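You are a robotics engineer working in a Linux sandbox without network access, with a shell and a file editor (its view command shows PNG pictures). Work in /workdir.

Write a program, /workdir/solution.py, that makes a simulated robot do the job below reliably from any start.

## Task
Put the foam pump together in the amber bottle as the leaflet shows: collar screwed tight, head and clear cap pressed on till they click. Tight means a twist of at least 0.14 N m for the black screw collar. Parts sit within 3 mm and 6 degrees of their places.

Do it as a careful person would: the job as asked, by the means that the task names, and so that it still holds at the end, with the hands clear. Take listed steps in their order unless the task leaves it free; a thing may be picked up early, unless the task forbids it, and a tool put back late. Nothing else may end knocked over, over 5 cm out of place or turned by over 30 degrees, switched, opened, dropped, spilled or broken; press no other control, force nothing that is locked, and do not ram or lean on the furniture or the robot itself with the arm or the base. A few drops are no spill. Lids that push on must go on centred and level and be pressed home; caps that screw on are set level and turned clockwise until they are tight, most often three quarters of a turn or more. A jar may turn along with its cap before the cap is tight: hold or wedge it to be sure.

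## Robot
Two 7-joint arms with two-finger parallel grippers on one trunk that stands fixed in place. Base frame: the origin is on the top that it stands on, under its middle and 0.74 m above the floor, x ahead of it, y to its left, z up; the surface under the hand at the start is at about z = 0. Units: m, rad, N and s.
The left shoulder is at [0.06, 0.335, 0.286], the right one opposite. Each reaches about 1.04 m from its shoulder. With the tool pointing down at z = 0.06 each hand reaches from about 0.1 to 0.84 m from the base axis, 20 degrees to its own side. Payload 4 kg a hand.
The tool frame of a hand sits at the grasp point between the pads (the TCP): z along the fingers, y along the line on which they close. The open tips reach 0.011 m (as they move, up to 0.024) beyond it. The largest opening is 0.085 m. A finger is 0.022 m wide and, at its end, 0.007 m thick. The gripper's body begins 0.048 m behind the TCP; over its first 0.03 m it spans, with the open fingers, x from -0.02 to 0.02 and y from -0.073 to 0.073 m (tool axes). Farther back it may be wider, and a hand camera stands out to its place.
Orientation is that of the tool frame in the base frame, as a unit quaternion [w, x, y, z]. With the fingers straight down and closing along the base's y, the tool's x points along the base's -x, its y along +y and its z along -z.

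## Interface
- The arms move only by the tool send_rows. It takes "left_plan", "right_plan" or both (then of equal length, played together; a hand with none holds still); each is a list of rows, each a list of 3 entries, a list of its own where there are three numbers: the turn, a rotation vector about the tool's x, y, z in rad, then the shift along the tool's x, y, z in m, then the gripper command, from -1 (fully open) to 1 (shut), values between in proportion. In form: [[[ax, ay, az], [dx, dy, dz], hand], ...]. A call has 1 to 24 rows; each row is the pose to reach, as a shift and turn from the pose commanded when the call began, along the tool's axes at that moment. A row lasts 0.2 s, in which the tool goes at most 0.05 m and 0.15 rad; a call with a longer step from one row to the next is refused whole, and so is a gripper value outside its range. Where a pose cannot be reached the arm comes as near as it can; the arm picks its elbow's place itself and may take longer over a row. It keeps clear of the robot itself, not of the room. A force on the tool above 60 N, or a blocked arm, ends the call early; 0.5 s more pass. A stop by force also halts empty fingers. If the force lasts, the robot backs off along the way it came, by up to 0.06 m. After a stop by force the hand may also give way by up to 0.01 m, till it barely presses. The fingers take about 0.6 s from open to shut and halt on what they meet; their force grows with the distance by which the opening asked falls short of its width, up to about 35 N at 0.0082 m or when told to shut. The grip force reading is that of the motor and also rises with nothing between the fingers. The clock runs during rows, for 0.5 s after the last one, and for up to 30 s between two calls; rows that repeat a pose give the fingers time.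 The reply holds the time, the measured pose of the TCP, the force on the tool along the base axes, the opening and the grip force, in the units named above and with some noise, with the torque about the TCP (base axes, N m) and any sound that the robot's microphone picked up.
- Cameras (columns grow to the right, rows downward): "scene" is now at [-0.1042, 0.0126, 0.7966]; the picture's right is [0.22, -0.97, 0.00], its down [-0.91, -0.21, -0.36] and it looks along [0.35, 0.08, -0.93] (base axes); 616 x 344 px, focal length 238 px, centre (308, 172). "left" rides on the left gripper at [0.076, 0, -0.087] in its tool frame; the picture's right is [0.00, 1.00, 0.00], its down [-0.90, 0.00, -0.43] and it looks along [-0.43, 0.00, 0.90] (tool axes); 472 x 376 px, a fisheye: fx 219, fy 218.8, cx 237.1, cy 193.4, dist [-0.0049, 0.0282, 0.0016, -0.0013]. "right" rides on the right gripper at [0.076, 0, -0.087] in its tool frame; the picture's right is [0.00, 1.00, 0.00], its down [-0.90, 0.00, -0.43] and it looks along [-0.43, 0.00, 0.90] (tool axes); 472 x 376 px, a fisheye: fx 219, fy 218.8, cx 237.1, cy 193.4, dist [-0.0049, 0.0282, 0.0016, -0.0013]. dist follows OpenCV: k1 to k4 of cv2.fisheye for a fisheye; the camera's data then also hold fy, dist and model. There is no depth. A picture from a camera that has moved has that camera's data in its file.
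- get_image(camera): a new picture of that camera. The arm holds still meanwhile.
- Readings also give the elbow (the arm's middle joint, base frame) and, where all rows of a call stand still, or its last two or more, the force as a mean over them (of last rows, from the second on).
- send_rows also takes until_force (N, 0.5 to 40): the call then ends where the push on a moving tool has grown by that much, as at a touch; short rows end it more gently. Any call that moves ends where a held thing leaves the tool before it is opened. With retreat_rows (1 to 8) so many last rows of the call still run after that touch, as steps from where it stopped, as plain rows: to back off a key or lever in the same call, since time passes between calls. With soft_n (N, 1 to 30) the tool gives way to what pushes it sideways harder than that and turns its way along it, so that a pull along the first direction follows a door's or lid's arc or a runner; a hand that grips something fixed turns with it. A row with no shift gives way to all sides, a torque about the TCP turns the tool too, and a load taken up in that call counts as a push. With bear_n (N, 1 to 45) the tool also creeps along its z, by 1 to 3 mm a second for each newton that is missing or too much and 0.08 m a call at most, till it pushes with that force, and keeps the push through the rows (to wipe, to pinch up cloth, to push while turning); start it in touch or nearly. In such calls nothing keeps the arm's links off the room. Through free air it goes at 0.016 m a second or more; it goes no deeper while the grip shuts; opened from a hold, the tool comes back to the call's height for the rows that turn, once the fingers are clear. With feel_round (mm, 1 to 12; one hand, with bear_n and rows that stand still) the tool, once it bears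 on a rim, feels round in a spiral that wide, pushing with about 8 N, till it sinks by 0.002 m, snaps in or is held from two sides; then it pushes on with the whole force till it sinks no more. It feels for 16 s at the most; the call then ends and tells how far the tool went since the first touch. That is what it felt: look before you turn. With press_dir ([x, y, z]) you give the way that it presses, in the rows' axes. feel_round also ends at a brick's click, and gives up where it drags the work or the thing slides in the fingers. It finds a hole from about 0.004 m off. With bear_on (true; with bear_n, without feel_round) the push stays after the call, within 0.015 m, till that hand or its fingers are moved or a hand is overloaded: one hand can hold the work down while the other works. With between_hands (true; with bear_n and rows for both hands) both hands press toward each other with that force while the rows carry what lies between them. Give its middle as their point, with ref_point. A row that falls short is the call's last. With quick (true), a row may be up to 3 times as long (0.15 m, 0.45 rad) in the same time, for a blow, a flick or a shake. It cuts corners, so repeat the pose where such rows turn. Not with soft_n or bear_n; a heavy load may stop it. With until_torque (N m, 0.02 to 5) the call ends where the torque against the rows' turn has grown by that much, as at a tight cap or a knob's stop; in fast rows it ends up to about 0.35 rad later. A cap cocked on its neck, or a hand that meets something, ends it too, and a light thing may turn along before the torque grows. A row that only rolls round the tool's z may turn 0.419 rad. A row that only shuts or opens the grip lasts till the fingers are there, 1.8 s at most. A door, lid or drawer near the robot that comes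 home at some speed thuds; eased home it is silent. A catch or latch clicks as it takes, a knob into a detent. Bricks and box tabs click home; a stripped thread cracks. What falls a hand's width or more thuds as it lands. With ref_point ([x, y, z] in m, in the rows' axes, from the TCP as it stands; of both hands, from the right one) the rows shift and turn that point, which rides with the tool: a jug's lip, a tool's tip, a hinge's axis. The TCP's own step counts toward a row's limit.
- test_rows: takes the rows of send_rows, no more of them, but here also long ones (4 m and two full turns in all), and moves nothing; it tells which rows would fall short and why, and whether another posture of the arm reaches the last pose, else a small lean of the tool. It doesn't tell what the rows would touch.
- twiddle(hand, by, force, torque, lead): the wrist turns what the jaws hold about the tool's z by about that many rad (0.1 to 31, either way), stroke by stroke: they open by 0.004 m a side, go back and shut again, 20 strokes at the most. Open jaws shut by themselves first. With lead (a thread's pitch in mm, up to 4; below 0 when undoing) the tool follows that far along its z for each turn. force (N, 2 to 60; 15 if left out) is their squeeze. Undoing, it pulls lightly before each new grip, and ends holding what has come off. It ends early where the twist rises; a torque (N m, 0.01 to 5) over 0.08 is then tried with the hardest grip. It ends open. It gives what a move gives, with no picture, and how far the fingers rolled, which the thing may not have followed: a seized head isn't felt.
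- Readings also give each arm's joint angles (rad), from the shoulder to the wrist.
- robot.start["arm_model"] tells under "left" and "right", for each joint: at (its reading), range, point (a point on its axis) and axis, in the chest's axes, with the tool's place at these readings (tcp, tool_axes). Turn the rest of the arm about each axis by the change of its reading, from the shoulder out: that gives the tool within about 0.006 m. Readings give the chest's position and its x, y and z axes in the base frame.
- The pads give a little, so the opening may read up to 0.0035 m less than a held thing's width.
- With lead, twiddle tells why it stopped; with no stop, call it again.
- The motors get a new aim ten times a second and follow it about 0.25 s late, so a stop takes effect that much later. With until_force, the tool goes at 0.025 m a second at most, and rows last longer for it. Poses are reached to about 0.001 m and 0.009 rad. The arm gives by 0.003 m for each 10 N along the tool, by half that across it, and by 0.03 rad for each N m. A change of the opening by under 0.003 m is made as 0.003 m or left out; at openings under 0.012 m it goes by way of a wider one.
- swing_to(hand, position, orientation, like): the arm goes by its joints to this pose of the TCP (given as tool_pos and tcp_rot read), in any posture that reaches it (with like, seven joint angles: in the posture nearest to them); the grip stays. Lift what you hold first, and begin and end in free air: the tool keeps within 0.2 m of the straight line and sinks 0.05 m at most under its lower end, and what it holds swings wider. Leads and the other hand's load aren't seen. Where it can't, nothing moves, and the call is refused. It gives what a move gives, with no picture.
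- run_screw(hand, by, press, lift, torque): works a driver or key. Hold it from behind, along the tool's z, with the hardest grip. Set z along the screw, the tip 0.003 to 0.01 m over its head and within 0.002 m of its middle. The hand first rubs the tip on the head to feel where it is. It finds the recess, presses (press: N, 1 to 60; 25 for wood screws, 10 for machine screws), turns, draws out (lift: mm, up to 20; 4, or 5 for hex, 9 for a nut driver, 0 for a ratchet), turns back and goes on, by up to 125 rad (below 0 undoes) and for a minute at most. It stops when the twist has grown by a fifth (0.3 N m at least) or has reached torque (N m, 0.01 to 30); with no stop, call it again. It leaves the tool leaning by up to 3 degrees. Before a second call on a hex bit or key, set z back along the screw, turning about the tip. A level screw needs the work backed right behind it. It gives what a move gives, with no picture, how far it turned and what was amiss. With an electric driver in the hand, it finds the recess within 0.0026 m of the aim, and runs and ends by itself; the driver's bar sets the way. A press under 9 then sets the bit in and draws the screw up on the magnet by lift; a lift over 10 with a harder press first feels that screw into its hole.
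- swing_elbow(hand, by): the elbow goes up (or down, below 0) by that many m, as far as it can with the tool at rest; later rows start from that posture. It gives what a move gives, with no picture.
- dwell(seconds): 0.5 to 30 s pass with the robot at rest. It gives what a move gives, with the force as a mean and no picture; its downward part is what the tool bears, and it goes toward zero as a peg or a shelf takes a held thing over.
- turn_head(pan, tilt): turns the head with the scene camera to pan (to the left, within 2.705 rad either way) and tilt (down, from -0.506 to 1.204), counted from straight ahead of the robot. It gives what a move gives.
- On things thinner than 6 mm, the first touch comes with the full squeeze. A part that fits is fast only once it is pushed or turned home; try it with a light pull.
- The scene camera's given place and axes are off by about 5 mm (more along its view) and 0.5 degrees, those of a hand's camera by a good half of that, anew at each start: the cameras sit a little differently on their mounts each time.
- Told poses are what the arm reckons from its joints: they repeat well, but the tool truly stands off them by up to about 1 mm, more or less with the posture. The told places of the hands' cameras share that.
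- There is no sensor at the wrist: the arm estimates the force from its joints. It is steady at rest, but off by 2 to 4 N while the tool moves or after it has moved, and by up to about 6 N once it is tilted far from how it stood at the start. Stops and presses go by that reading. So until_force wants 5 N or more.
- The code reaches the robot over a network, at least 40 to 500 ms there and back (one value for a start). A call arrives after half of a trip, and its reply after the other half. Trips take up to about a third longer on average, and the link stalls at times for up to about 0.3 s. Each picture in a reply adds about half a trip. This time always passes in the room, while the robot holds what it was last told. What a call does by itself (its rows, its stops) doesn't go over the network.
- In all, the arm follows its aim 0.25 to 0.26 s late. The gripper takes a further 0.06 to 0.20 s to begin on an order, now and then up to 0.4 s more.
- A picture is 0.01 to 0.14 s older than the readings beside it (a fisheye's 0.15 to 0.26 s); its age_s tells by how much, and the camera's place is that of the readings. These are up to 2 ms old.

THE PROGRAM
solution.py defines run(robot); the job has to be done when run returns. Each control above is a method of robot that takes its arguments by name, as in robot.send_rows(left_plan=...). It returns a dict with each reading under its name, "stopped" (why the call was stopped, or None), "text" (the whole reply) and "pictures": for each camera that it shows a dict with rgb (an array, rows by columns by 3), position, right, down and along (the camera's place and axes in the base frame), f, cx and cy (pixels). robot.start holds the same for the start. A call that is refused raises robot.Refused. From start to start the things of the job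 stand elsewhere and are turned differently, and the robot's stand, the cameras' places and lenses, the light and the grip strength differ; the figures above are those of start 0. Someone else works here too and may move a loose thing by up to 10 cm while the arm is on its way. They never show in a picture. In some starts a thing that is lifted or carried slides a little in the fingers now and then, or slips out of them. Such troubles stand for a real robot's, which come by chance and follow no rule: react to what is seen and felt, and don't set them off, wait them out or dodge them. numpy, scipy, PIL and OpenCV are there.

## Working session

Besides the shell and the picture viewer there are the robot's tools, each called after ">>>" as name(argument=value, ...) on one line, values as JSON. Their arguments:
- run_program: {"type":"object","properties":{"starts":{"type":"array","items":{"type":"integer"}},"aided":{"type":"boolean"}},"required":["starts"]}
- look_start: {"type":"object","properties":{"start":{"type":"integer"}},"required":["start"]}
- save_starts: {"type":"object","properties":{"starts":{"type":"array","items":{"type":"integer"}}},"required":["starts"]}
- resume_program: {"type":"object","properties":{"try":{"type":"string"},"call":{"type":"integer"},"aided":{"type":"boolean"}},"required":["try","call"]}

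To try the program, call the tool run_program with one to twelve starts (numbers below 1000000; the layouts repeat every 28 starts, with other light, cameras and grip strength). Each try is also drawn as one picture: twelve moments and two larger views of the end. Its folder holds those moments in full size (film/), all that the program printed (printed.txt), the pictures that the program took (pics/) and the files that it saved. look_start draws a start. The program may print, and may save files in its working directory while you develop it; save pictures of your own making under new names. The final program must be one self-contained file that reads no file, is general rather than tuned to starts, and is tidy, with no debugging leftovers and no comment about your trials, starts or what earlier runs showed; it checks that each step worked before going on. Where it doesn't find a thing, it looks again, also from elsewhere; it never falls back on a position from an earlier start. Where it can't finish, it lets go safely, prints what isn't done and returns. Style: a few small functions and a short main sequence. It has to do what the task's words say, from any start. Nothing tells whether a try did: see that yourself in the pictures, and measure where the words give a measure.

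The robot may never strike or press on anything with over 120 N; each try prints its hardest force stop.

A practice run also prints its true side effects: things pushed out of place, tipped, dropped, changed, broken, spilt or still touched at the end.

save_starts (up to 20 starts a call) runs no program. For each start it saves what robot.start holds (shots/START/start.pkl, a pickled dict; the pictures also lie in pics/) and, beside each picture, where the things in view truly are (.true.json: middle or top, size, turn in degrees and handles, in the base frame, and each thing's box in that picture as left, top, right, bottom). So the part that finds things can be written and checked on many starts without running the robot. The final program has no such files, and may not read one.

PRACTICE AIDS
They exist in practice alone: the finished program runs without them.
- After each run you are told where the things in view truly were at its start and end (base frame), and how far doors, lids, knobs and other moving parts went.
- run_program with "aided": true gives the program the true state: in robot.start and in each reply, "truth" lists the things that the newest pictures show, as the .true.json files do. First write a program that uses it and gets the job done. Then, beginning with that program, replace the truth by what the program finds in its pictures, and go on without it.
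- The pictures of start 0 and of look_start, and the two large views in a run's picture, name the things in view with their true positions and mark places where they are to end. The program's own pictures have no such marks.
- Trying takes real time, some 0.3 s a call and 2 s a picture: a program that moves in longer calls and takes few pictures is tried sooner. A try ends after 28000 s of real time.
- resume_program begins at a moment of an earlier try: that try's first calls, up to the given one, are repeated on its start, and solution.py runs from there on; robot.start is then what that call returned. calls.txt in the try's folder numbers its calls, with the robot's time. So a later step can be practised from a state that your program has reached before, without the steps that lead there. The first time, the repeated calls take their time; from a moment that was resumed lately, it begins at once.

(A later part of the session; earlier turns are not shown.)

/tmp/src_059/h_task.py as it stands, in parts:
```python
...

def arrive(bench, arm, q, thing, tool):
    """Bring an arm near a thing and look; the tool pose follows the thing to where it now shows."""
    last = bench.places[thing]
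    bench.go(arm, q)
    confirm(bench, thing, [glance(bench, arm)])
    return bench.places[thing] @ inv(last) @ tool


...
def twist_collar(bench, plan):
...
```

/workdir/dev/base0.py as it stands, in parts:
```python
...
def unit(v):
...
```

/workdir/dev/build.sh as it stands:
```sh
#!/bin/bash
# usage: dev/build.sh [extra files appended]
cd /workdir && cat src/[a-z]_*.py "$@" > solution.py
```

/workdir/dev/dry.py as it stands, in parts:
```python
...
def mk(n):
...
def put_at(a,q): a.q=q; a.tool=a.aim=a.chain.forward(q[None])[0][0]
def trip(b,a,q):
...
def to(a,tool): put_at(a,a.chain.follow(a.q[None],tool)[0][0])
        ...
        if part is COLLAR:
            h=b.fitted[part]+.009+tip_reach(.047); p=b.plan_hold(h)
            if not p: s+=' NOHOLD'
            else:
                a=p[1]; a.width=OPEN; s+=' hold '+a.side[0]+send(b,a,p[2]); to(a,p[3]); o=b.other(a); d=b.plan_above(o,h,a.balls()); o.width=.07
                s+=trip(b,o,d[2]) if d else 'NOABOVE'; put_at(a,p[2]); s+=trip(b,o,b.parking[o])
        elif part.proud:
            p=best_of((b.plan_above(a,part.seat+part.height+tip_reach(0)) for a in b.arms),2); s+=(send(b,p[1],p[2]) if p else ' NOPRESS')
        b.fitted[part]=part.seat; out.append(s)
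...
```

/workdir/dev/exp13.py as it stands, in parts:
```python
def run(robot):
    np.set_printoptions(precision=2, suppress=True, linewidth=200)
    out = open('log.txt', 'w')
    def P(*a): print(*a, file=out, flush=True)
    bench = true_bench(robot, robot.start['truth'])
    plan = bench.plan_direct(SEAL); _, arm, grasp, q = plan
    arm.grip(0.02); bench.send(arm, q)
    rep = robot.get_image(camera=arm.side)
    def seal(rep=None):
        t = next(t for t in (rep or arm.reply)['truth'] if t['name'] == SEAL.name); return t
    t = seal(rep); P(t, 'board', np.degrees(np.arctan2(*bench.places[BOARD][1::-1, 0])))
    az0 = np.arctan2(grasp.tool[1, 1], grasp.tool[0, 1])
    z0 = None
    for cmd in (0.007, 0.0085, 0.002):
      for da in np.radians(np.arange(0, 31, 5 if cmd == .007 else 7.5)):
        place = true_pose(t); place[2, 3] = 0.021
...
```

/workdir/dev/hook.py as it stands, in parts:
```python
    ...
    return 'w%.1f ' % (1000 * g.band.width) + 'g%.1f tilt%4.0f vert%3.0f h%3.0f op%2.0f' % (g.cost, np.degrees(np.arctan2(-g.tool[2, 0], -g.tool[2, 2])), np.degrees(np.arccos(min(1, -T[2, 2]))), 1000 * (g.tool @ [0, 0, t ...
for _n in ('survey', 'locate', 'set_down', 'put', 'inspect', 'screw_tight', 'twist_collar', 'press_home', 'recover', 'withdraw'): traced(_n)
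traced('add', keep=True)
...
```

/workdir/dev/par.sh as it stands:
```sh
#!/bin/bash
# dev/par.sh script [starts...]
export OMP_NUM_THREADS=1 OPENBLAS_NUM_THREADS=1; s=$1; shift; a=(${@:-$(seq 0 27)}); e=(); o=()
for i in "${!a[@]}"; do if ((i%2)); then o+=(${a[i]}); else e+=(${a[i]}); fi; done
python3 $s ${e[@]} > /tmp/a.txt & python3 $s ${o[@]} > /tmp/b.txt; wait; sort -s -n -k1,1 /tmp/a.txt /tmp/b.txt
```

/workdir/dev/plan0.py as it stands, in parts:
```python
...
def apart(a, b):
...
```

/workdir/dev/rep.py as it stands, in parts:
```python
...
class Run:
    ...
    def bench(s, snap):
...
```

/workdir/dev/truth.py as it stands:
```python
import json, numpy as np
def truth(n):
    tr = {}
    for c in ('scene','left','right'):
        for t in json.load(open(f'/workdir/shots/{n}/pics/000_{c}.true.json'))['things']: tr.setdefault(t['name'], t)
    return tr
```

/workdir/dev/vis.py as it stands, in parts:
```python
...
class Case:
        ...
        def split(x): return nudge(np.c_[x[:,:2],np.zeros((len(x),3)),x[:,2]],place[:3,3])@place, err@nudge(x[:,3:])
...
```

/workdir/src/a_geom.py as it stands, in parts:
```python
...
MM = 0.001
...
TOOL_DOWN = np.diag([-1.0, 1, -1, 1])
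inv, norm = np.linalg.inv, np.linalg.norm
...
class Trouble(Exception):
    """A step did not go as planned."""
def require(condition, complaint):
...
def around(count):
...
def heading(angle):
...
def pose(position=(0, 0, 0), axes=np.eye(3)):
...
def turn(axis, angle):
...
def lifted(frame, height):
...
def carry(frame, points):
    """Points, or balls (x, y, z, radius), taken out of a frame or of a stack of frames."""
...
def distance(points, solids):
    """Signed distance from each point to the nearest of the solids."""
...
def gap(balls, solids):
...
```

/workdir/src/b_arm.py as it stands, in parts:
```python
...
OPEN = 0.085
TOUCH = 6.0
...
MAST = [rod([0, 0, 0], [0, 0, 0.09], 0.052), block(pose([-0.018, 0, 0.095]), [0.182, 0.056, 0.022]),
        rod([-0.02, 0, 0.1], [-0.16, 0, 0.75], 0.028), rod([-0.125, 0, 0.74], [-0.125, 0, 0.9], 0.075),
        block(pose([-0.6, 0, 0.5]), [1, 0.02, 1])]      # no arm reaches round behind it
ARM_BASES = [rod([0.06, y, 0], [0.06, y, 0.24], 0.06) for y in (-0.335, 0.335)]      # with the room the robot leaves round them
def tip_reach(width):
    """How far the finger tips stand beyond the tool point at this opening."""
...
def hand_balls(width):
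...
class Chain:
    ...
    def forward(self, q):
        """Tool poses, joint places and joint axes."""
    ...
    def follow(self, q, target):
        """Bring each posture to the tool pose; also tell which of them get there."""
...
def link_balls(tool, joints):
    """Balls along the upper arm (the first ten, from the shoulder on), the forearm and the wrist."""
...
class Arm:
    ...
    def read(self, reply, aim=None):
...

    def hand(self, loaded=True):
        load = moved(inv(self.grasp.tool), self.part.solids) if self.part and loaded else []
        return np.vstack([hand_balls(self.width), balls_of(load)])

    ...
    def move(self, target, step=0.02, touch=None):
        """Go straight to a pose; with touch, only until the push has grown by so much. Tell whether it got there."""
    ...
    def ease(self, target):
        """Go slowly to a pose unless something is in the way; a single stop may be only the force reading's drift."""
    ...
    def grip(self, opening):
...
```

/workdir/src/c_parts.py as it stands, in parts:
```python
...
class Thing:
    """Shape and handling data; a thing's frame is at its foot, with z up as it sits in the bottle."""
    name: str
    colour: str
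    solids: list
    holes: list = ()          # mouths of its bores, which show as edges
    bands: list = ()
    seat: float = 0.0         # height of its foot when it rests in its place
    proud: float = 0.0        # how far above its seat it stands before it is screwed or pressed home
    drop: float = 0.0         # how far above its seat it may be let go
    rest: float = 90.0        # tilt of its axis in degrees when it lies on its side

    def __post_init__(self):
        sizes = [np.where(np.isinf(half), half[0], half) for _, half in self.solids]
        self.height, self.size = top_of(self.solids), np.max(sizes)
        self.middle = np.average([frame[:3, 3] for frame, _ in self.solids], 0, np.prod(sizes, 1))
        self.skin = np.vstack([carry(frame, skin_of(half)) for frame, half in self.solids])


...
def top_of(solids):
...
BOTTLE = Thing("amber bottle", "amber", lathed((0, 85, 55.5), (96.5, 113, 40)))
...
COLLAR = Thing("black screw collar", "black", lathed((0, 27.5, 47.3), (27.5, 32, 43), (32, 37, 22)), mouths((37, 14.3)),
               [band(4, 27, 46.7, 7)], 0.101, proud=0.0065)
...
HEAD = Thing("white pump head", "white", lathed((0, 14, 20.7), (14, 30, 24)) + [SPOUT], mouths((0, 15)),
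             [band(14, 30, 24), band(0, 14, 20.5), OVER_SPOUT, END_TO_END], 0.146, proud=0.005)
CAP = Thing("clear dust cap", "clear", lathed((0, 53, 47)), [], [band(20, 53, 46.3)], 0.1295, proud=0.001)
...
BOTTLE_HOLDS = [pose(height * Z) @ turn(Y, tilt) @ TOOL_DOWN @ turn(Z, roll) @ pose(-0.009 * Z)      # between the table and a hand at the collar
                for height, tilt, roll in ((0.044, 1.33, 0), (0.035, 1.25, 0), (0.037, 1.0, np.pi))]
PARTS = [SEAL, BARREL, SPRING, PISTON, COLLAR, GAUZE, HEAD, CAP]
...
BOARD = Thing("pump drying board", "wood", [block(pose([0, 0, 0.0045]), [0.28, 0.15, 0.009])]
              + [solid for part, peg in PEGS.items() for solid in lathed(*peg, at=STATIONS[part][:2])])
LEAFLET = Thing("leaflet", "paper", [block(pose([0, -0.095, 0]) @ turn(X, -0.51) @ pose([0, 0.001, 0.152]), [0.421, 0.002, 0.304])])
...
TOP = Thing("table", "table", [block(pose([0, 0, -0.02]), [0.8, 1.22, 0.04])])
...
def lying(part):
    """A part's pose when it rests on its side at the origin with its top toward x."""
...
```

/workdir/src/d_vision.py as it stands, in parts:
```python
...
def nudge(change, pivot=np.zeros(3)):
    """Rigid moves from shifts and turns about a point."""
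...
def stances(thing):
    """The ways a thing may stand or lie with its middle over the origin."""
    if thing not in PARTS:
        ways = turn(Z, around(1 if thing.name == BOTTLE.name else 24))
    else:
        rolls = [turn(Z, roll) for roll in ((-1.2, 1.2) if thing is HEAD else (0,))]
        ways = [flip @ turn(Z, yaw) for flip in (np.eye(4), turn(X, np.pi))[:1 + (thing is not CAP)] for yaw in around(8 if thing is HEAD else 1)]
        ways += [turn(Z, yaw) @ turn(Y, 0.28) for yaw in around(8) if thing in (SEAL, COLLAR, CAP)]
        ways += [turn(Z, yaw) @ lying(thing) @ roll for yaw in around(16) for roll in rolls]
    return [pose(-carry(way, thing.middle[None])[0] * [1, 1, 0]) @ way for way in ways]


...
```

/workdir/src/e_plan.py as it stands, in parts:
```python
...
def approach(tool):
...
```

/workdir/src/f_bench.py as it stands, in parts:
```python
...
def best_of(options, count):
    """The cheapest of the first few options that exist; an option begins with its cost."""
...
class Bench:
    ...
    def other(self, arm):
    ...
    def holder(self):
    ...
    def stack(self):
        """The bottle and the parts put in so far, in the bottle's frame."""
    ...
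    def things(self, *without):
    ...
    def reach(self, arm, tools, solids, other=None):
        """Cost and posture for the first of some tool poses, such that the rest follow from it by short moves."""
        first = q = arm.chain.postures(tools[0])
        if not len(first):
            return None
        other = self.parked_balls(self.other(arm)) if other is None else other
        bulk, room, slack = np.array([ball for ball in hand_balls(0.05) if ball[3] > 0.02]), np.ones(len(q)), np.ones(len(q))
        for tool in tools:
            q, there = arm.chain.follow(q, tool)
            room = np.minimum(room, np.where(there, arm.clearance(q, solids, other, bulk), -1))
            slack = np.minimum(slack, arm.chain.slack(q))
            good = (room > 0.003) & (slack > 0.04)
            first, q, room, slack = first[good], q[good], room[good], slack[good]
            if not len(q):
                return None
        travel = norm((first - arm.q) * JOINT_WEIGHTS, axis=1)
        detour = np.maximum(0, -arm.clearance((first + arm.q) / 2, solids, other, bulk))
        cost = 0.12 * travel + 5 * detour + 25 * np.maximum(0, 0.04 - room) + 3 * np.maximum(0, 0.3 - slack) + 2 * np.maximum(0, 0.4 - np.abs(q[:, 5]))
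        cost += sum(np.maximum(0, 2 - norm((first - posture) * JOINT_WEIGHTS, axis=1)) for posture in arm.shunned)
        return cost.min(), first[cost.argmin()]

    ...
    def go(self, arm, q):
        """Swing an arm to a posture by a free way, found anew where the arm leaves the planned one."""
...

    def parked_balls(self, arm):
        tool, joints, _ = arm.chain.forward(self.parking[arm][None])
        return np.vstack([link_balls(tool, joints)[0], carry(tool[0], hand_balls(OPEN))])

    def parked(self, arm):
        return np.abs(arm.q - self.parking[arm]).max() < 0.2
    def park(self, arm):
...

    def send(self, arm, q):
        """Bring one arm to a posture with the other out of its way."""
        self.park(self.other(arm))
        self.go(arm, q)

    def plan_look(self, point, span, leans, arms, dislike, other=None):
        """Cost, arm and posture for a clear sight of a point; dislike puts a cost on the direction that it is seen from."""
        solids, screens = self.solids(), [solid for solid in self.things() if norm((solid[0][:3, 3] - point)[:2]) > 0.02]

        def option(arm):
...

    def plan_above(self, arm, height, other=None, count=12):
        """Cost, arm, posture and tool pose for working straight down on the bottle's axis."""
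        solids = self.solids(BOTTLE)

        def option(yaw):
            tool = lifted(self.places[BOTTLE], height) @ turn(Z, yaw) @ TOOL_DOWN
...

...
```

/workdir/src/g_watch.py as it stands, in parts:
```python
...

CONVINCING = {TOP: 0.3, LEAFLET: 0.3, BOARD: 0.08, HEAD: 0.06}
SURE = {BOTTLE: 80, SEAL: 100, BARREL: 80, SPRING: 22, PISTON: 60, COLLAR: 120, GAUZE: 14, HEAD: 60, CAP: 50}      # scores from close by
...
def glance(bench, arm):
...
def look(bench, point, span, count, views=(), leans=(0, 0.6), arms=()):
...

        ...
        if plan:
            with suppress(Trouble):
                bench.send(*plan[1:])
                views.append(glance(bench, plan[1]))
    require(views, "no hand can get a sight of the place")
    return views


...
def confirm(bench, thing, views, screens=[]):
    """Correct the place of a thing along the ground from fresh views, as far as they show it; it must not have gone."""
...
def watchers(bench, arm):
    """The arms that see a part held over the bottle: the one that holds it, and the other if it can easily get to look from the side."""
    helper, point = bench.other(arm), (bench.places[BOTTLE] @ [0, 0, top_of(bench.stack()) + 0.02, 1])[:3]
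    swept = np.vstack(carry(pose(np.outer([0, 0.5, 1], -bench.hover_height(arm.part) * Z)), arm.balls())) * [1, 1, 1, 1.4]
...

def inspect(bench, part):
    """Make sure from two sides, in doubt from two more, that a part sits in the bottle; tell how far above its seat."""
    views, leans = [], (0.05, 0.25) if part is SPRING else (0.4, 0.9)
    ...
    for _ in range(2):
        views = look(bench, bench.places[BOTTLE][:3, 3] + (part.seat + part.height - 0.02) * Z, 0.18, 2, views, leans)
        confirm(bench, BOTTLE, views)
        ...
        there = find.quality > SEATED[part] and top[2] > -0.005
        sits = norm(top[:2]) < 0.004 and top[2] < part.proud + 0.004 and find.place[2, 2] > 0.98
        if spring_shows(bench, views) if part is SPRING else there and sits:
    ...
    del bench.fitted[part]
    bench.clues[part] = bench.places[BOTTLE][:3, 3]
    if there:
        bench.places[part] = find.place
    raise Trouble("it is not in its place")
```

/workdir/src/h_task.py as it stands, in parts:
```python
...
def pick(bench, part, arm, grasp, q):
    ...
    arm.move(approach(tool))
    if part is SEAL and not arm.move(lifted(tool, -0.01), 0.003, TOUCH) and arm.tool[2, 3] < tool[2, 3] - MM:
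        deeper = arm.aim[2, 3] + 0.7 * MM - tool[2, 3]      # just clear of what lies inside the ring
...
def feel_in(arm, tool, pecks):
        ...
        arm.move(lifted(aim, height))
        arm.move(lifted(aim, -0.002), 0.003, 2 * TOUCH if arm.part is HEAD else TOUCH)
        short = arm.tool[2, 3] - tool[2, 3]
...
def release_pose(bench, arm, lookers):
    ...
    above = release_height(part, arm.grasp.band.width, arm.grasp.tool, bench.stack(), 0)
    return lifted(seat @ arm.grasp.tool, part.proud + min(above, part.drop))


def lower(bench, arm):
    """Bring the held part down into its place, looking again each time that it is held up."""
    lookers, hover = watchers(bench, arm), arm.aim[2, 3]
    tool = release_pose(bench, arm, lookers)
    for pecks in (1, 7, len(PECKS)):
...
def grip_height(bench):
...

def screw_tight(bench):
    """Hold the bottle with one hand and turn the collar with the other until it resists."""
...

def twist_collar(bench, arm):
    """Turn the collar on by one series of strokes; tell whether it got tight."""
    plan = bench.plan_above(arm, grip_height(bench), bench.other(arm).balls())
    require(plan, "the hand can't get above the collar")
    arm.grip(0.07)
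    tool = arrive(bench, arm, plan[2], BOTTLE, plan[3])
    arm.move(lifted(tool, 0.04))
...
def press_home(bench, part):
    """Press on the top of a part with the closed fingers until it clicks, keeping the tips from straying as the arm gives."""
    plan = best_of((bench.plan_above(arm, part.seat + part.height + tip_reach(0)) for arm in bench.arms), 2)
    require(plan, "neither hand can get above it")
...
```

```bash
cd /workdir && python3 - <<'E'
import re
def sub(f, a, b):
    s=open(f).read(); assert s.count(a)==1,(f,a,s.count(a)); open(f,'w').write(s.replace(a,b))
# head catch
sub('src/c_parts.py','''    drop: float = 0.0         # how far above its seat it may be let go
''','''    catch: float = 0.0        # how far above that it rests until it gets a firm push
    drop: float = 0.0         # how far above its seat it may be let go
''')
sub('src/c_parts.py','0.146, proud=0.005)','0.146, proud=0.005, catch=0.004)')
sub('src/h_task.py','''0.003, 2 * TOUCH if arm.part is HEAD else TOUCH)''','''0.003, TOUCH)''')
sub('src/h_task.py','''part.proud + min(above, part.drop))''','''part.proud + part.catch + min(above, part.drop))''')
sub('src/h_task.py','''        lower(bench, arm)
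    except Trouble:''','''        lower(bench, arm)
        if part.catch:
            arm.move(lifted(arm.tool, -0.011), 0.002, 3 * TOUCH)
    except Trouble:''')
# head resting on its spout
sub('src/d_vision.py','''        ways += [turn(Z, yaw) @ lying(thing) @ roll for yaw in around(16) for roll in rolls]
''','''        ways += [turn(Z, yaw) @ lying(thing) @ roll for yaw in around(16) for roll in rolls]
        ways += [turn(Z, yaw) @ turn(Y, 1.17) for yaw in around(16) if thing is HEAD]      # propped on its spout
''')
# inspect
sub('src/g_watch.py','''    """Make sure from two sides, in doubt from two more, that a part sits in the bottle; tell how far above its seat."""''',
 '''    """How far above its seat a part sits in the bottle, seen from two sides and in doubt from two more; infinite if it does not."""''')
sub('src/g_watch.py','top[2] < part.proud + 0.004 and','top[2] < part.proud + part.catch + 0.004 and')
sub('src/g_watch.py','''    raise Trouble("it is not in its place")''','''    return np.inf''')
sub('src/g_watch.py','CONVINCING = {TOP: 0.3, LEAFLET: 0.3, BOARD: 0.08, HEAD: 0.06}','CONVINCING = {TOP: 0.3, LEAFLET: 0.3, BOARD: 0.08, BOTTLE: 0.07, HEAD: 0.06}')
sub('src/h_task.py','''        with suppress(Trouble):
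            inspect(bench, part)
''','''        inspect(bench, part)
''')
sub('src/h_task.py','''                inspect(bench, part)
            if part.proud:''','''                require(inspect(bench, part) < np.inf, "it is not in its place")
            if part.proud:''')
# parking order
sub('src/f_bench.py','''    def send(self, arm, q):
        """Bring one arm to a posture with the other out of its way."""
        self.park(self.other(arm))
        self.go(arm, q)
''','''    def send(self, arm, q):
        """Bring one arm to a posture with the other out of its way; if it hems the other in, it makes room first."""
        try:
            self.park(self.other(arm))
        except Trouble:
            self.park(arm)
            self.park(self.other(arm))
        self.go(arm, q)
''')
s=open('src/f_bench.py').read(); s=s[:s.index('    def plan_above(')]+'''    def plan_above(self, arm, point, other=None, count=12):
        """Cost, arm, posture and tool pose for working straight down on a point."""
        solids = self.solids(BOTTLE)

        def option(yaw):
            tool = pose(point) @ turn(Z, yaw) @ TOOL_DOWN
            found = self.reach(arm, lifted(tool, np.array([0.04, -0.01])), solids, other)
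            return found and (found[0], arm, found[1], tool)
        return best_of(map(option, around(12)[np.arange(12) * 5 % 12]), count)

    def over_bottle(self, height):
        return self.places[BOTTLE][:3, 3] + height * Z

    def roomy_shifts(self):
        """Free shifts of the bottle along the table, best first: a hand that turns over it needs room from the arms' bases."""
        shifts = np.vstack([np.zeros(3)] + [span * heading(around(16)) for span in (0.03, 0.06, 0.09)])
        spots = self.over_bottle(0.01) + shifts
        room = np.minimum(distance(np.linspace(spots[0], spots, 6), self.things(BOTTLE) + MAST).min(0), -distance(spots, [self.table]))
        order = np.argsort(5 * np.maximum(0, 0.16 - distance(spots, ARM_BASES)) + norm(shifts, axis=1))
        return [*shifts[order[room[order] > min(0.045, room[0] - MM)]][:4], shifts[0]]

    def plan_hold(self, height, shift):
        """Cost, arm, posture and tool pose for holding the bottle from the side and shifting it, so that the other arm can work above it."""
        solids = self.solids(BOTTLE)

        def option(arm, yaw, stance):
            tool = self.places[BOTTLE] @ turn(Z, yaw) @ stance
            way = np.array([approach(tool), tool, pose(shift / 2) @ tool, pose(shift) @ tool])
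            found = gap(carry(way, hand_balls(OPEN)), solids + MAST + ARM_BASES).min() > 0.004 and self.reach(arm, way, solids)
            return found and (found[0] - stance[2, 2], arm, found[1], tool)

        def shared(cost, arm, q, tool):
            balls = arm.balls_at(arm.chain.follow(q[None], pose(shift) @ tool)[0][0], 0.055)
            above = self.plan_above(self.other(arm), self.over_bottle(height) + shift, balls, 4)
            return above and (cost + above[0], arm, q, tool)
        options = filter(None, itertools.starmap(option, itertools.product(self.arms, around(72), BOTTLE_HOLDS)))
        return best_of(itertools.starmap(shared, sorted(options, key=lambda option: option[0])), 6)
'''; open('src/f_bench.py','w').write(s)
sub('src/f_bench.py','''    def parked_balls(self, arm):
        tool, joints, _ = arm.chain.forward(self.parking[arm][None])
        return np.vstack([link_balls(tool, joints)[0], carry(tool[0], hand_balls(OPEN))])

''','')
sub('src/f_bench.py','other = self.parked_balls(self.other(arm)) if other is None else other','other = self.other(arm).balls_at(self.parking[self.other(arm)], OPEN) if other is None else other')
sub('src/b_arm.py','''    def hand(self, loaded=True):''','''    def balls_at(self, q, width):
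        tool, joints, _ = self.chain.forward(q[None])
        return np.vstack([link_balls(tool, joints)[0], carry(tool[0], hand_balls(width))])

    def hand(self, loaded=True):''')
s=open('src/h_task.py').read(); a=s.index('def screw_tight('); b=s.index('def twist_collar(')
s=s[:a]+'''def slide_bottle(bench, holder, shift):
    """Shift the held bottle along the table; tell how far it went."""
    start = holder.aim
    holder.move(pose(shift) @ start, 0.004, 3 * TOUCH)
    shift = (holder.aim - start)[:3, 3] * [1, 1, 0]
    bench.places[BOTTLE] = pose(shift) @ bench.places[BOTTLE]
    return shift


def screw_tight(bench):
    """Hold the bottle with one hand, slid to where there is room, and turn the collar with the other until it resists."""
    plans = ((bench.plan_hold(grip_height(bench), shift), shift) for shift in bench.roomy_shifts())
    plan, shift = next((pair for pair in plans if pair[0]), (None, None))
    require(plan, "neither hand can hold the bottle")
    (_, holder, q, tool), slid = plan, np.zeros(3)
    twister = bench.other(holder)
    holder.grip(OPEN)
    bench.park(twister)
    tool = arrive(bench, holder, q, BOTTLE, tool)
    holder.move(approach(tool))
    try:
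        require(holder.ease(tool), "the hand met something on its way to the bottle")
        holder.grip(0.047)
        require(0.052 < holder.width < 0.06, "the fingers missed the bottle")
        slid = slide_bottle(bench, holder, shift)
        require(any(twist_collar(bench, twister) for _ in range(5)), "it does not get tight")
    finally:
        with suppress(Trouble):
            bench.park(twister)
            slide_bottle(bench, holder, -slid)
        holder.grip(OPEN)
        holder.move(approach(holder.aim), 0.008)


'''+s[b:]; open('src/h_task.py','w').write(s)
sub('src/h_task.py','bench.plan_above(arm, grip_height(bench), bench.other(arm).balls())','bench.plan_above(arm, bench.over_bottle(grip_height(bench)), bench.other(arm).balls())')
sub('src/h_task.py','bench.plan_above(arm, part.seat + part.height + tip_reach(0))','bench.plan_above(arm, bench.over_bottle(part.seat + part.height + tip_reach(0)))')
sub('src/g_watch.py','bench.places[BOTTLE][:3, 3] + (part.seat + part.height - 0.02) * Z','bench.over_bottle(part.seat + part.height - 0.02)')
sub('src/g_watch.py','(bench.places[BOTTLE] @ [0, 0, top_of(bench.stack()) + 0.02, 1])[:3]','bench.over_bottle(top_of(bench.stack()) + 0.02)')
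sub('src/g_watch.py','bench.clues[part] = bench.places[BOTTLE][:3, 3]','bench.clues[part] = bench.over_bottle(0)')
sub('dev/dry.py','''p=b.plan_hold(h)''','''p,sh=next(((p,sh) for sh in b.roomy_shifts() for p in [b.plan_hold(h,sh)] if p),(None,None))''')
sub('dev/dry.py','''to(a,p[3]); o=b.other(a); d=b.plan_above(o,h,a.balls()); o.width=.07
                s+=trip(b,o,d[2]) if d else 'NOABOVE'; put_at(a,p[2]); s+=trip(b,o,b.parking[o])''','''to(a,p[3]); to(a,pose(sh)@p[3]); a.width=.055; o=b.other(a); P=b.places[BOTTLE]; b.places[BOTTLE]=pose(sh)@P; d=b.plan_above(o,b.over_bottle(h),a.balls()); o.width=.07
                s+=' sh%.0f base %.0f c%.1f'%(1000*norm(sh),1000*(.06+distance(b.over_bottle(.1),ARM_BASES)),p[0])+(trip(b,o,d[2])+' lk%.0f'%(1000*apart(o.balls()[:19],a.balls()[:19])) if d else 'NOABOVE'); s+=trip(b,o,b.parking[o]); put_at(a,p[2]); b.places[BOTTLE]=P''')
sub('dev/dry.py','b.plan_above(a,part.seat+part.height+tip_reach(0))','b.plan_above(a,b.over_bottle(part.seat+part.height+tip_reach(0)))')
E
grep -n "parked_balls" -r src dev/*.py | head; grep -n "bench.park(bench.other" src/*.py; time dev/par.sh dev/dry.py > /tmp/dry.txt; sed -E 's/^([0-9]+ [0-9]+s).*(coll:[^|]*).*/\1 \2/' /tmp/dry.txt; grep -c "NO" /tmp/dry.txt
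```

```text
src/h_task.py:23:    bench.park(bench.other(arm))
src/h_task.py:206:    bench.park(bench.other(arm))
0 25s coll:r47 g0.1 op9 hold l sh30 base 217 c1.7 lk149 
1 16s coll:r47 g0.1 op9 hold l sh30 base 230 c1.8 lk153 
2 18s coll:r47 g0.1 op9 hold r sh30 base 220 c2.4 lk305 
3 23s coll:r47 g0.1 op9 hold r sh0 base 231 c2.5 lk305 
4 40s coll:l47 g0.2 op9 hold r sh60 base 213 c2.0 lk134 
5 23s coll:l47 g0.1 op9 hold r sh0 base 158 c1.9 lk93 
6 16s coll:r47 g0.1 op9 hold r sh30 base 228 c2.3 lk305 
7 17s coll:r47 g0.1 op9 hold l sh0 base 263 c1.9 lk190 
8 15s coll:l47 g0.2 op9 hold l sh60 base 233 c2.1 lk163 
9 16s coll:l47 g0.1 op9 hold r sh0 base 145 c2.4 lk83 
10 37s coll:l47 g0.1 op9 hold r sh90 base 218 c2.1 lk142 
11 14s coll:l47 g0.2 op9 hold r sh60 base 222 c1.6 lk145 
12 15s coll:l47 g0.1 op9 hold r sh60 base 224 c1.7 lk147 
13 16s coll:r47 g0.1 op9 hold l sh0 base 234 c1.7 lk165 
14 15s coll:r47 g0.1 op9 hold l sh30 base 214 c1.8 lk139 
15 18s coll:l47 g0.1 op9 hold r sh0 base 153 c2.0 lk90 
16 16s coll:r47 g0.1 op9 hold r sh0 base 237 c2.2 lk265 
17 16s coll:r47 g0.1 op9 hold l sh30 base 217 c1.7 lk149 
18 18s coll:r47 g0.1 op9 hold r sh30 base 231 c2.3 lk305 
19 14s coll:r47 g0.1 op9 hold r sh0 base 229 c2.3 lk305 
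20 16s coll:r47 g0.1 op9 hold l sh30 base 226 c1.9 lk157 
21 15s coll:r47 g0.1 op9 hold r sh0 base 263 c1.9 lk305 
22 15s coll:r47 g0.3 op9 hold l sh0 base 233 c1.9 lk163 
23 16s coll:r47 g0.1 op9 hold l sh0 base 215 c1.8 lk140 
24 14s coll:r47 g0.1 op9 hold r sh0 base 219 c2.7 lk47 
25 17s coll:r47 g0.1 op9 hold l sh30 base 219 c2.0 lk151 
26 14s coll:r47 g0.1 op9 hold l sh0 base 237 c1.7 lk166 
27 15s coll:r47 g0.1 op9 hold l sh0 base 220 c1.9 lk152 
0
real	4m35.017s
user	8m24.880s
sys	0m2.131s
```

```bash
cd /workdir && cat > /tmp/t70.py <<'E'
__name__='x'
exec(open('/workdir/dev/dry.py').read())
np.set_printoptions(precision=3, suppress=True, linewidth=170)
for n in (5,9,15):
    b=mk(n)
    for p in PARTS[:5]: b.places.pop(p); b.fitted[p]=p.seat+p.proud
    print(n,{k.name.split()[-1]:v[:2,3] for k,v in b.places.items()})
    h=b.fitted[COLLAR]+.009+tip_reach(.047)
    for sh in b.roomy_shifts():
        p=b.plan_hold(h,sh); print('  ',sh,p and (p[0],p[1].side,p[3][:3,2]))
    p=b.plan_hold(h,np.zeros(3))
    solids=b.solids(BOTTLE)+MAST+ARM_BASES
    for span in (.03,.06,.09):
        print(span,[ '%d/%d'%(1000*gap(carry(pose(s)@p[3],hand_balls(OPEN)),solids),1000*(.06+distance(b.over_bottle(.1)+s,ARM_BASES))) for s in span*heading(around(16))])
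E
python3 /tmp/t70.py
```

```text
5 {'board': array([ 0.291, -0.39 ]), 'bottle': array([ 0.165, -0.217]), 'head': array([ 0.271, -0.427]), 'cap': array([ 0.344, -0.39 ]), 'leaflet': array([0.299, 0.044]), 'insert': array([ 0.284, -0.443])}
   [0.042 0.042 0.   ] None
   [0.023 0.055 0.   ] None
   [0.083 0.034 0.   ] None
   [0.   0.09 0.  ] None
   [0. 0. 0.] (np.float64(1.8912379786202944), 'right', array([ 0.899, -0.368, -0.238]))
0.03 ['5/179', '5/185', '5/188', '5/186', '5/181', '5/173', '5/162', '5/150', '4/139', '-6/131', '-14/128', '-17/130', '-14/137', '-8/147', '1/159', '5/170']
0.06 ['5/203', '5/213', '5/218', '-8/215', '-9/206', '3/192', '5/172', '5/149', '5/126', '-15/107', '-37/98', '-47/103', '-42/120', '-29/142', '-8/165', '5/186']
0.09 ['5/228', '5/242', '-6/248', '-33/244', '-36/233', '-18/213', '4/186', '5/154', '5/119', '-25/86', '-50/68', '-66/78', '-66/108', '-43/143', '-8/177', '5/206']
9 {'board': array([ 0.312, -0.392]), 'bottle': array([ 0.159, -0.229]), 'head': array([ 0.348, -0.523]), 'cap': array([ 0.364, -0.383]), 'leaflet': array([ 0.319, -0.018]), 'insert': array([ 0.314, -0.445])}
   [0.083 0.034 0.   ] None
   [0.034 0.083 0.   ] None
   [0.064 0.064 0.   ] None
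   [0.   0.09 0.  ] None
   [0. 0. 0.] (np.float64(3.031051175248191), 'right', array([ 0.732, -0.415, -0.54 ]))
0.03 ['6/166', '6/172', '6/174', '6/173', '6/167', '6/159', '6/148', '6/137', '-3/126', '-14/118', '-23/114', '-25/117', '-21/124', '-14/135', '-3/146', '6/157']
0.06 ['6/190', '6/200', '6/204', '1/201', '-13/192', '-12/178', '3/158', '6/135', '0/112', '-22/93', '-44/84', '-55/90', '-47/108', '-32/131', '-10/154', '6/175']
0.09 ['6/216', '6/229', '6/234', '-14/231', '-38/219', '-38/199', '-7/172', '6/140', '1/105', '-33/72', '-59/54', '-66/68', '-72/100', '-43/135', '-8/167', '6/195']
15 {'board': array([ 0.301, -0.388]), 'bottle': array([ 0.163, -0.222]), 'head': array([ 0.331, -0.461]), 'cap': array([ 0.354, -0.387]), 'leaflet': array([ 0.333, -0.001]), 'insert': array([ 0.295, -0.44 ])}
   [0.034 0.083 0.   ] None
   [0.064 0.064 0.   ] None
   [0.083 0.034 0.   ] None
   [0.   0.09 0.  ] None
   [0. 0. 0.] (np.float64(1.924628953484172), 'right', array([ 0.893, -0.382, -0.238]))
0.03 ['5/175', '5/180', '5/183', '5/181', '5/176', '5/168', '5/157', '5/145', '0/135', '-10/126', '-18/123', '-21/125', '-18/132', '-12/143', '-2/154', '5/165']
0.06 ['5/198', '5/209', '5/213', '-6/210', '-7/201', '5/186', '5/167', '5/144', '4/121', '-18/102', '-40/93', '-51/99', '-46/116', '-33/138', '-12/162', '5/182']
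0.09 ['5/224', '5/237', '-4/243', '-32/239', '-34/228', '-15/208', '5/181', '5/149', '5/114', '-29/81', '-55/63', '-63/75', '-66/105', '-46/141', '-11/174', '5/202']
```

```bash
cd /workdir && cat > /tmp/t70.py <<'E'
__name__='x'
exec(open('/workdir/dev/dry.py').read())
np.set_printoptions(precision=3, suppress=True, linewidth=170)
for n in (5,9,15):
    b=mk(n)
    for p in PARTS[:5]: b.places.pop(p); b.fitted[p]=p.seat+p.proud
    h=b.fitted[COLLAR]+.009+tip_reach(.047)
    for span in (.03,.06,.09):
        out=[]; t0=time.time()
        for a in np.radians([-22.5,0,11,22.5,45,67]):
            s=span*heading(a); p=b.plan_hold(h,s)
            room=distance(np.linspace(0,s,6)+b.over_bottle(.01),b.things(BOTTLE)).min()
            out.append('%s %d r%d'%(p and '%.1f'%p[0],1000*(.06+distance(b.over_bottle(.1)+s,ARM_BASES)),1000*room))
        print(n,span,out,'%.1f'%(time.time()-t0))
E
python3 /tmp/t70.py
```

```text
5 0.03 ['2.1 170 r46', '2.0 179 r53', '2.0 182 r58', '2.0 185 r63', '2.0 188 r73', '1.9 186 r73'] 10.5
5 0.06 ['2.2 186 r19', '2.0 203 r33', '1.9 209 r43', '1.9 213 r54', 'None 218 r73', 'None 215 r73'] 7.1
5 0.09 ['2.2 206 r1', '2.3 228 r18', '2.2 236 r35', 'None 242 r51', 'None 248 r68', 'None 245 r73'] 5.4
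9 0.03 ['3.0 157 r52', '2.9 166 r57', 'None 169 r61', 'None 172 r66', 'None 174 r77', 'None 173 r81'] 6.4
9 0.06 ['None 175 r23', '2.9 190 r34', 'None 196 r42', 'None 200 r53', 'None 204 r76', 'None 202 r81'] 4.3
9 0.09 ['None 195 r0', '2.9 216 r15', 'None 223 r33', 'None 229 r50', 'None 234 r60', 'None 231 r65'] 3.5
15 0.03 ['2.1 165 r48', '2.0 175 r55', '2.0 178 r60', '2.2 180 r65', '2.3 183 r75', '2.3 181 r75'] 8.3
15 0.06 ['2.3 182 r21', '2.1 198 r35', '2.3 204 r44', '2.4 209 r55', '2.2 213 r75', '2.0 210 r75'] 5.9
15 0.09 ['2.2 202 r1', '2.1 224 r15', '2.9 231 r31', 'None 237 r49', 'None 243 r75', 'None 240 r75'] 4.3
```

```bash
cd /workdir && cat > dev/subs.py <<'E'
def sub(f, a, b):
    f='/workdir/'+f; s=open(f).read(); assert s.count(a)==1,(f,a,s.count(a)); open(f,'w').write(s.replace(a,b))
def between(f, a, b, new):
    f='/workdir/'+f; s=open(f).read(); i=s.index(a); j=s.index(b,i) if b else len(s); open(f,'w').write(s[:i]+new+s[j:])
E
python3 - <<'E'
exec(open('/workdir/dev/subs.py').read())
between('src/f_bench.py','    def roomy_shifts(',None,'''    def roomy_shifts(self):
        """Free shifts of the bottle along the table, best first: a hand that turns over it needs room from the arms' bases."""
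        shifts = np.vstack([np.zeros(3)] + [span * heading(around(16)) for span in (0.03, 0.06, 0.09)])
        spots = self.over_bottle(0.01) + shifts
        room = np.minimum(distance(np.linspace(spots[0], spots, 6), self.things(BOTTLE) + MAST).min(0), -distance(spots, [self.table]))
        order = np.argsort(5 * np.maximum(0, 0.16 - distance(spots, ARM_BASES)) + norm(shifts, axis=1))
        return shifts[order[room[order] > min(0.04, room[0] - MM)]]

    def plan_hold(self, height, shift):
        """Cost, arm, posture, tool pose and slide for holding the bottle from the side and swinging it aside about the wrist,
        so that the other arm can work above it."""
        solids = self.solids(BOTTLE)

        def option(arm, yaw, stance):
            tool = self.places[BOTTLE] @ turn(Z, yaw) @ stance
            change = np.r_[shift, np.cross(unit(tool[:3, 2] * [1, 1, 0]), shift) / 0.28]
            slides = nudge(np.outer([0, 0.5, 1], change), self.over_bottle(0))
            way = np.array([approach(tool), *slides @ tool, approach(slides[-1] @ tool)])
            found = gap(carry(way, hand_balls(OPEN)), solids + MAST + ARM_BASES).min() > 0.004 and self.reach(arm, way[:-1], solids)
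            return found and (found[0] - stance[2, 2], arm, found[1], tool, slides[-1])

        def shared(cost, arm, q, tool, slide):
            balls = arm.balls_at(arm.chain.follow(q[None], slide @ tool)[0][0], 0.055)
            above = self.plan_above(self.other(arm), self.over_bottle(height) + shift, balls, 4)
            return above and (cost + above[0], arm, q, tool, slide)
        options = filter(None, itertools.starmap(option, itertools.product(self.arms, around(72), BOTTLE_HOLDS)))
        return best_of(itertools.starmap(shared, sorted(options, key=lambda option: option[0])), 6)
''')
between('src/h_task.py','def slide_bottle(','def twist_collar(','''def slide_bottle(bench, holder, tool):
    """Slide the held bottle along the table till the tool is at this pose."""
    start = holder.aim
    holder.move(tool, 0.004, 3 * TOUCH)
    bench.places[BOTTLE] = pose((holder.aim @ inv(start) @ bench.places[BOTTLE])[:3, 3] * [1, 1, 0])


def screw_tight(bench):
    """Hold the bottle with one hand, slid to where there is room, and turn the collar with the other until it resists."""
    plan = next(filter(None, (bench.plan_hold(grip_height(bench), shift) for shift in bench.roomy_shifts())), None)
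    require(plan, "neither hand can hold the bottle")
    _, holder, q, tool, slide = plan
    holder.grip(OPEN)
    tool = arrive(bench, holder, q, BOTTLE, tool)
    holder.move(approach(tool))
    try:
        require(holder.ease(tool), "the hand met something on its way to the bottle")
        holder.grip(0.047)
        require(0.052 < holder.width < 0.06, "the fingers missed the bottle")
        slide_bottle(bench, holder, slide @ tool)
        require(any(twist_collar(bench, bench.other(holder)) for _ in range(5)), "it does not get tight")
        bench.park(bench.other(holder))
        slide_bottle(bench, holder, tool)
    finally:
        holder.grip(OPEN)
        holder.move(approach(holder.aim), 0.008)


''')
sub('src/h_task.py','''def arrive(bench, arm, q, thing, tool):
    """Bring an arm near a thing and look; the tool pose follows the thing to where it now shows."""
    last = bench.places[thing]
    bench.go(arm, q)
    confirm(bench, thing, [glance(bench, arm)])
''','''def aim_anew(bench, arm, thing, tool):
    """Look at a thing from close by; a tool pose that was planned for it follows it to where it now shows."""
    last = bench.places[thing]
    confirm(bench, thing, [glance(bench, arm)])
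''')
sub('src/h_task.py','''    bench.park(bench.other(arm))
    tool = arrive(bench, arm, q, part, bench.places[part] @ grasp.tool)''','''    bench.send(arm, q)
    tool = aim_anew(bench, arm, part, bench.places[part] @ grasp.tool)''')
sub('src/h_task.py','''    tool = arrive(bench, holder, q, BOTTLE, tool)''','''    bench.send(holder, q)
    tool = aim_anew(bench, holder, BOTTLE, tool)''')
sub('src/h_task.py','''    tool = arrive(bench, arm, plan[2], BOTTLE, plan[3])''','''    bench.go(arm, plan[2])
    tool = aim_anew(bench, arm, BOTTLE, plan[3])''')
sub('src/h_task.py','''    bench.park(bench.other(arm))
    tool = arrive(bench, arm, q, BOTTLE, tool)''','''    bench.send(arm, q)
    tool = aim_anew(bench, arm, BOTTLE, tool)''')
sub('dev/dry.py','to(a,pose(sh)@p[3])','to(a,p[4]@p[3])')
E
cat > /tmp/t71.py <<'E'
__name__='x'
exec(open('/workdir/dev/dry.py').read())
np.set_printoptions(precision=3, suppress=True, linewidth=170)
for n in map(int,sys.argv[1:]):
    b=mk(n); t0=time.time()
    for p in PARTS[:5]: b.places.pop(p); b.fitted[p]=p.seat+p.proud
    h=b.fitted[COLLAR]+.009+tip_reach(.047)
    k,sh,p=next((k,sh,p) for k,sh in enumerate(b.roomy_shifts()) for p in [b.plan_hold(h,sh)] if p)
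    a=p[1]; o=b.other(a); s=send(b,a,p[2]); to(a,p[3]); to(a,p[4]@p[3]); a.width=.055; b.places[BOTTLE]=p[4]@b.places[BOTTLE]
    d=b.plan_above(o,b.over_bottle(h),a.balls()); o.width=.07
    print(n,k,sh,'c%.1f'%p[0],a.side,p[3][:3,2],'base %.0f'%(1000*(.06+distance(b.over_bottle(.1),ARM_BASES))),s,trip(b,o,d[2])+' lk%.0f'%(1000*apart(o.balls()[:19],a.balls()[:19])),'%.0fs'%(time.time()-t0),flush=True)
E
dev/par.sh /tmp/t71.py
```

```text
0 0 [ 0.021 -0.021  0.   ] c1.8 left [-0.489 -0.839 -0.238] base 217   lk150 2s
1 0 [ 0.021 -0.021  0.   ] c1.7 left [-0.555 -0.797 -0.238] base 230   lk161 3s
2 0 [ 0.021 -0.021  0.   ] c2.3 left [-0.748  0.584 -0.315] base 220   lk43 3s
3 0 [0. 0. 0.] c2.1 right [-0.688  0.685 -0.238] base 231   lk305 3s
4 0 [0.034 0.083 0.   ] c2.0 right [ 0.869 -0.433 -0.238] base 236   lk166 1s
5 0 [0.042 0.042 0.   ] c1.8 right [-0.963  0.123 -0.238] base 218   lk114 2s
6 0 [ 0.021 -0.021  0.   ] c2.2 right [-0.588  0.773 -0.238] base 228   lk305 3s
7 0 [0. 0. 0.] c2.2 left [ 0.969 -0.072 -0.238] base 263   lk190 2s
8 0 [-0.   -0.06  0.  ] c2.0 left [ 0.957  0.164 -0.238] base 233   lk163 2s
9 1 [0.034 0.083 0.   ] c2.0 right [-0.83  0.14 -0.54] base 231   lk84 2s
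10 0 [0.034 0.083 0.   ] c1.9 right [ 0.934 -0.266 -0.238] base 232   lk163 1s
11 0 [0.055 0.023 0.   ] c1.7 right [-0.948  0.211 -0.238] base 222   lk114 2s
12 0 [0.055 0.023 0.   ] c1.9 right [-0.959  0.156 -0.238] base 224   lk108 3s
13 0 [0. 0. 0.] c2.0 left [ 0.968  0.079 -0.238] base 234   lk165 3s
14 0 [ 0.011 -0.028  0.   ] c1.9 left [ 0.947  0.216 -0.238] base 214   lk147 3s
15 0 [0.034 0.083 0.   ] c1.8 right [-0.97   0.053 -0.238] base 240   lk143 1s
16 0 [0. 0. 0.] c1.8 left [-0.835  0.496 -0.238] base 237   lk71 3s
17 0 [ 0.011 -0.028  0.   ] c1.8 left [-0.535 -0.811 -0.238] base 217   lk149 3s
18 0 [0.03 0.   0.  ] c2.1 right [-0.664  0.709 -0.238] base 231   lk305 3s
19 0 [0. 0. 0.] c2.2 right [-0.668  0.705 -0.238] base 229   lk305 3s
20 0 [0.03 0.   0.  ] c2.6 right [ 0.825 -0.165 -0.54 ] base 221   lk59 2s
21 0 [0. 0. 0.] c1.8 right [-0.781  0.577 -0.238] base 263   lk305 3s
22 0 [0. 0. 0.] c2.0 left [ 0.966 -0.103 -0.238] base 233   lk163 3s
23 0 [0. 0. 0.] c1.8 left [-0.358 -0.903 -0.238] base 215   lk148 3s
24 0 [0. 0. 0.] c2.0 left [ 0.948  0.212 -0.238] base 219   lk152 3s
25 0 [ 0.011 -0.028  0.   ] c1.9 left [ 0.939  0.247 -0.238] base 219   lk151 3s
26 0 [0. 0. 0.] c2.0 left [-0.403 -0.884 -0.238] base 237   lk167 2s
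27 0 [0. 0. 0.] c2.0 left [ 0.962  0.134 -0.238] base 220   lk152 3s
```

```bash
cd /workdir && python3 - <<'E'
exec(open('/workdir/dev/subs.py').read())
sub('src/f_bench.py','''        cost += sum(np.maximum(0, 2 - norm(''','''        cost += 10 * np.maximum(0, 0.11 - apart(link_balls(*arm.chain.forward(q)[:2]), other))
        cost += sum(np.maximum(0, 2 - norm(''')
E
dev/par.sh /tmp/t71.py 2 9 16 20 24 5; grep -n " add collar\| add head" runs/064_start{37,38,42,43,48}/log.txt
```

```text
2 0 [ 0.021 -0.021  0.   ] c2.3 right [-0.765  0.598 -0.238] base 220   lk305 3s
5 0 [0.042 0.042 0.   ] c1.9 right [-0.963  0.123 -0.238] base 218   lk114 2s
9 1 [0.034 0.083 0.   ] c2.3 right [-0.83  0.14 -0.54] base 231   lk84 1s
16 0 [0. 0. 0.] c2.3 right [-0.875  0.422 -0.238] base 237   lk265 3s
20 0 [0.03 0.   0.  ] c2.2 left [ 0.944  0.23  -0.238] base 221   lk154 2s
24 0 [0. 0. 0.] c2.0 left [ 0.948  0.212 -0.238] base 219   lk152 3s
runs/064_start37/log.txt:94: 168   510 add collar 
runs/064_start38/log.txt:95: 164   527 add collar 
runs/064_start38/log.txt:296: 531  1604 add head 
runs/064_start42/log.txt:96: 156   496 add collar 
runs/064_start42/log.txt:168: 270   971 add head 
runs/064_start43/log.txt:95: 159   472 add collar 
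runs/064_start43/log.txt:235: 550  1926 add head 
runs/064_start48/log.txt:94: 163   458 add collar 
runs/064_start48/log.txt:178: 305   916 add head 
```

```bash
cd /workdir && echo "064_start37 064_start38 064_start42 064_start43 064_start48" > dev/resume.txt && sed -i "s/for _n in ('survey', 'locate', 'set_down', 'put', 'inspect', 'screw_tight',/for _n in ('survey', 'locate', 'set_down', 'put', 'inspect', 'screw_tight', 'slide_bottle',/" dev/hook.py && dev/build.sh dev/aid.py dev/resume.py dev/hook.py && python3 -m pyflakes solution.py 2>&1 | head
```

```text
python3.13: No module named pyflakes
```

>>> resume_program(try="064_start37", call=168, aided=true)

```text
start 37: the program ran to its end; ended at 1249 s after 238 calls; force stops 0; side effects: none; picture: runs/066_start37/film.png
truly, at the start (base frame, m): amber bottle middle [0.159, -0.229, 0.057], turned -50.0 degrees; neck seal middle [0.205, -0.357, 0.026], turned -39.0 degrees; pump barrel middle [0.489, -0.403, 0.012], turned -145.0 degrees; pump spring middle [0.259, -0.401, 0.035], turned -39.0 degrees; teal piston middle [0.245, -0.309, 0.035], turned -60.0 degrees; black screw collar middle [0.31, -0.339, 0.028], turned -39.0 degrees; white pump head middle [0.359, -0.511, 0.02], turned 125.0 degrees; clear dust cap middle [0.364, -0.383, 0.036], turned -39.0 degrees; leaflet middle [0.319, -0.018, 0.133], turned -43.0 degrees; pump drying board middle [0.312, -0.392, 0.047], turned -39.0 degrees
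truly, at the end (base frame, m): amber bottle middle [0.16, -0.228, 0.057], turned -49.0 degrees; teal piston middle [0.16, -0.228, 0.134], turned 170.0 degrees; yellow gauze insert middle [0.159, -0.228, 0.16], turned 141.0 degrees; black screw collar middle [0.16, -0.228, 0.119], turned -108.0 degrees; white pump head middle [0.157, -0.23, 0.162], turned -39.0 degrees; clear dust cap middle [0.16, -0.228, 0.156], turned -6.0 degrees; leaflet middle [0.319, -0.018, 0.133], turned -43.0 degrees
missing []
calls 406 t 1248.7 cpu 46
```

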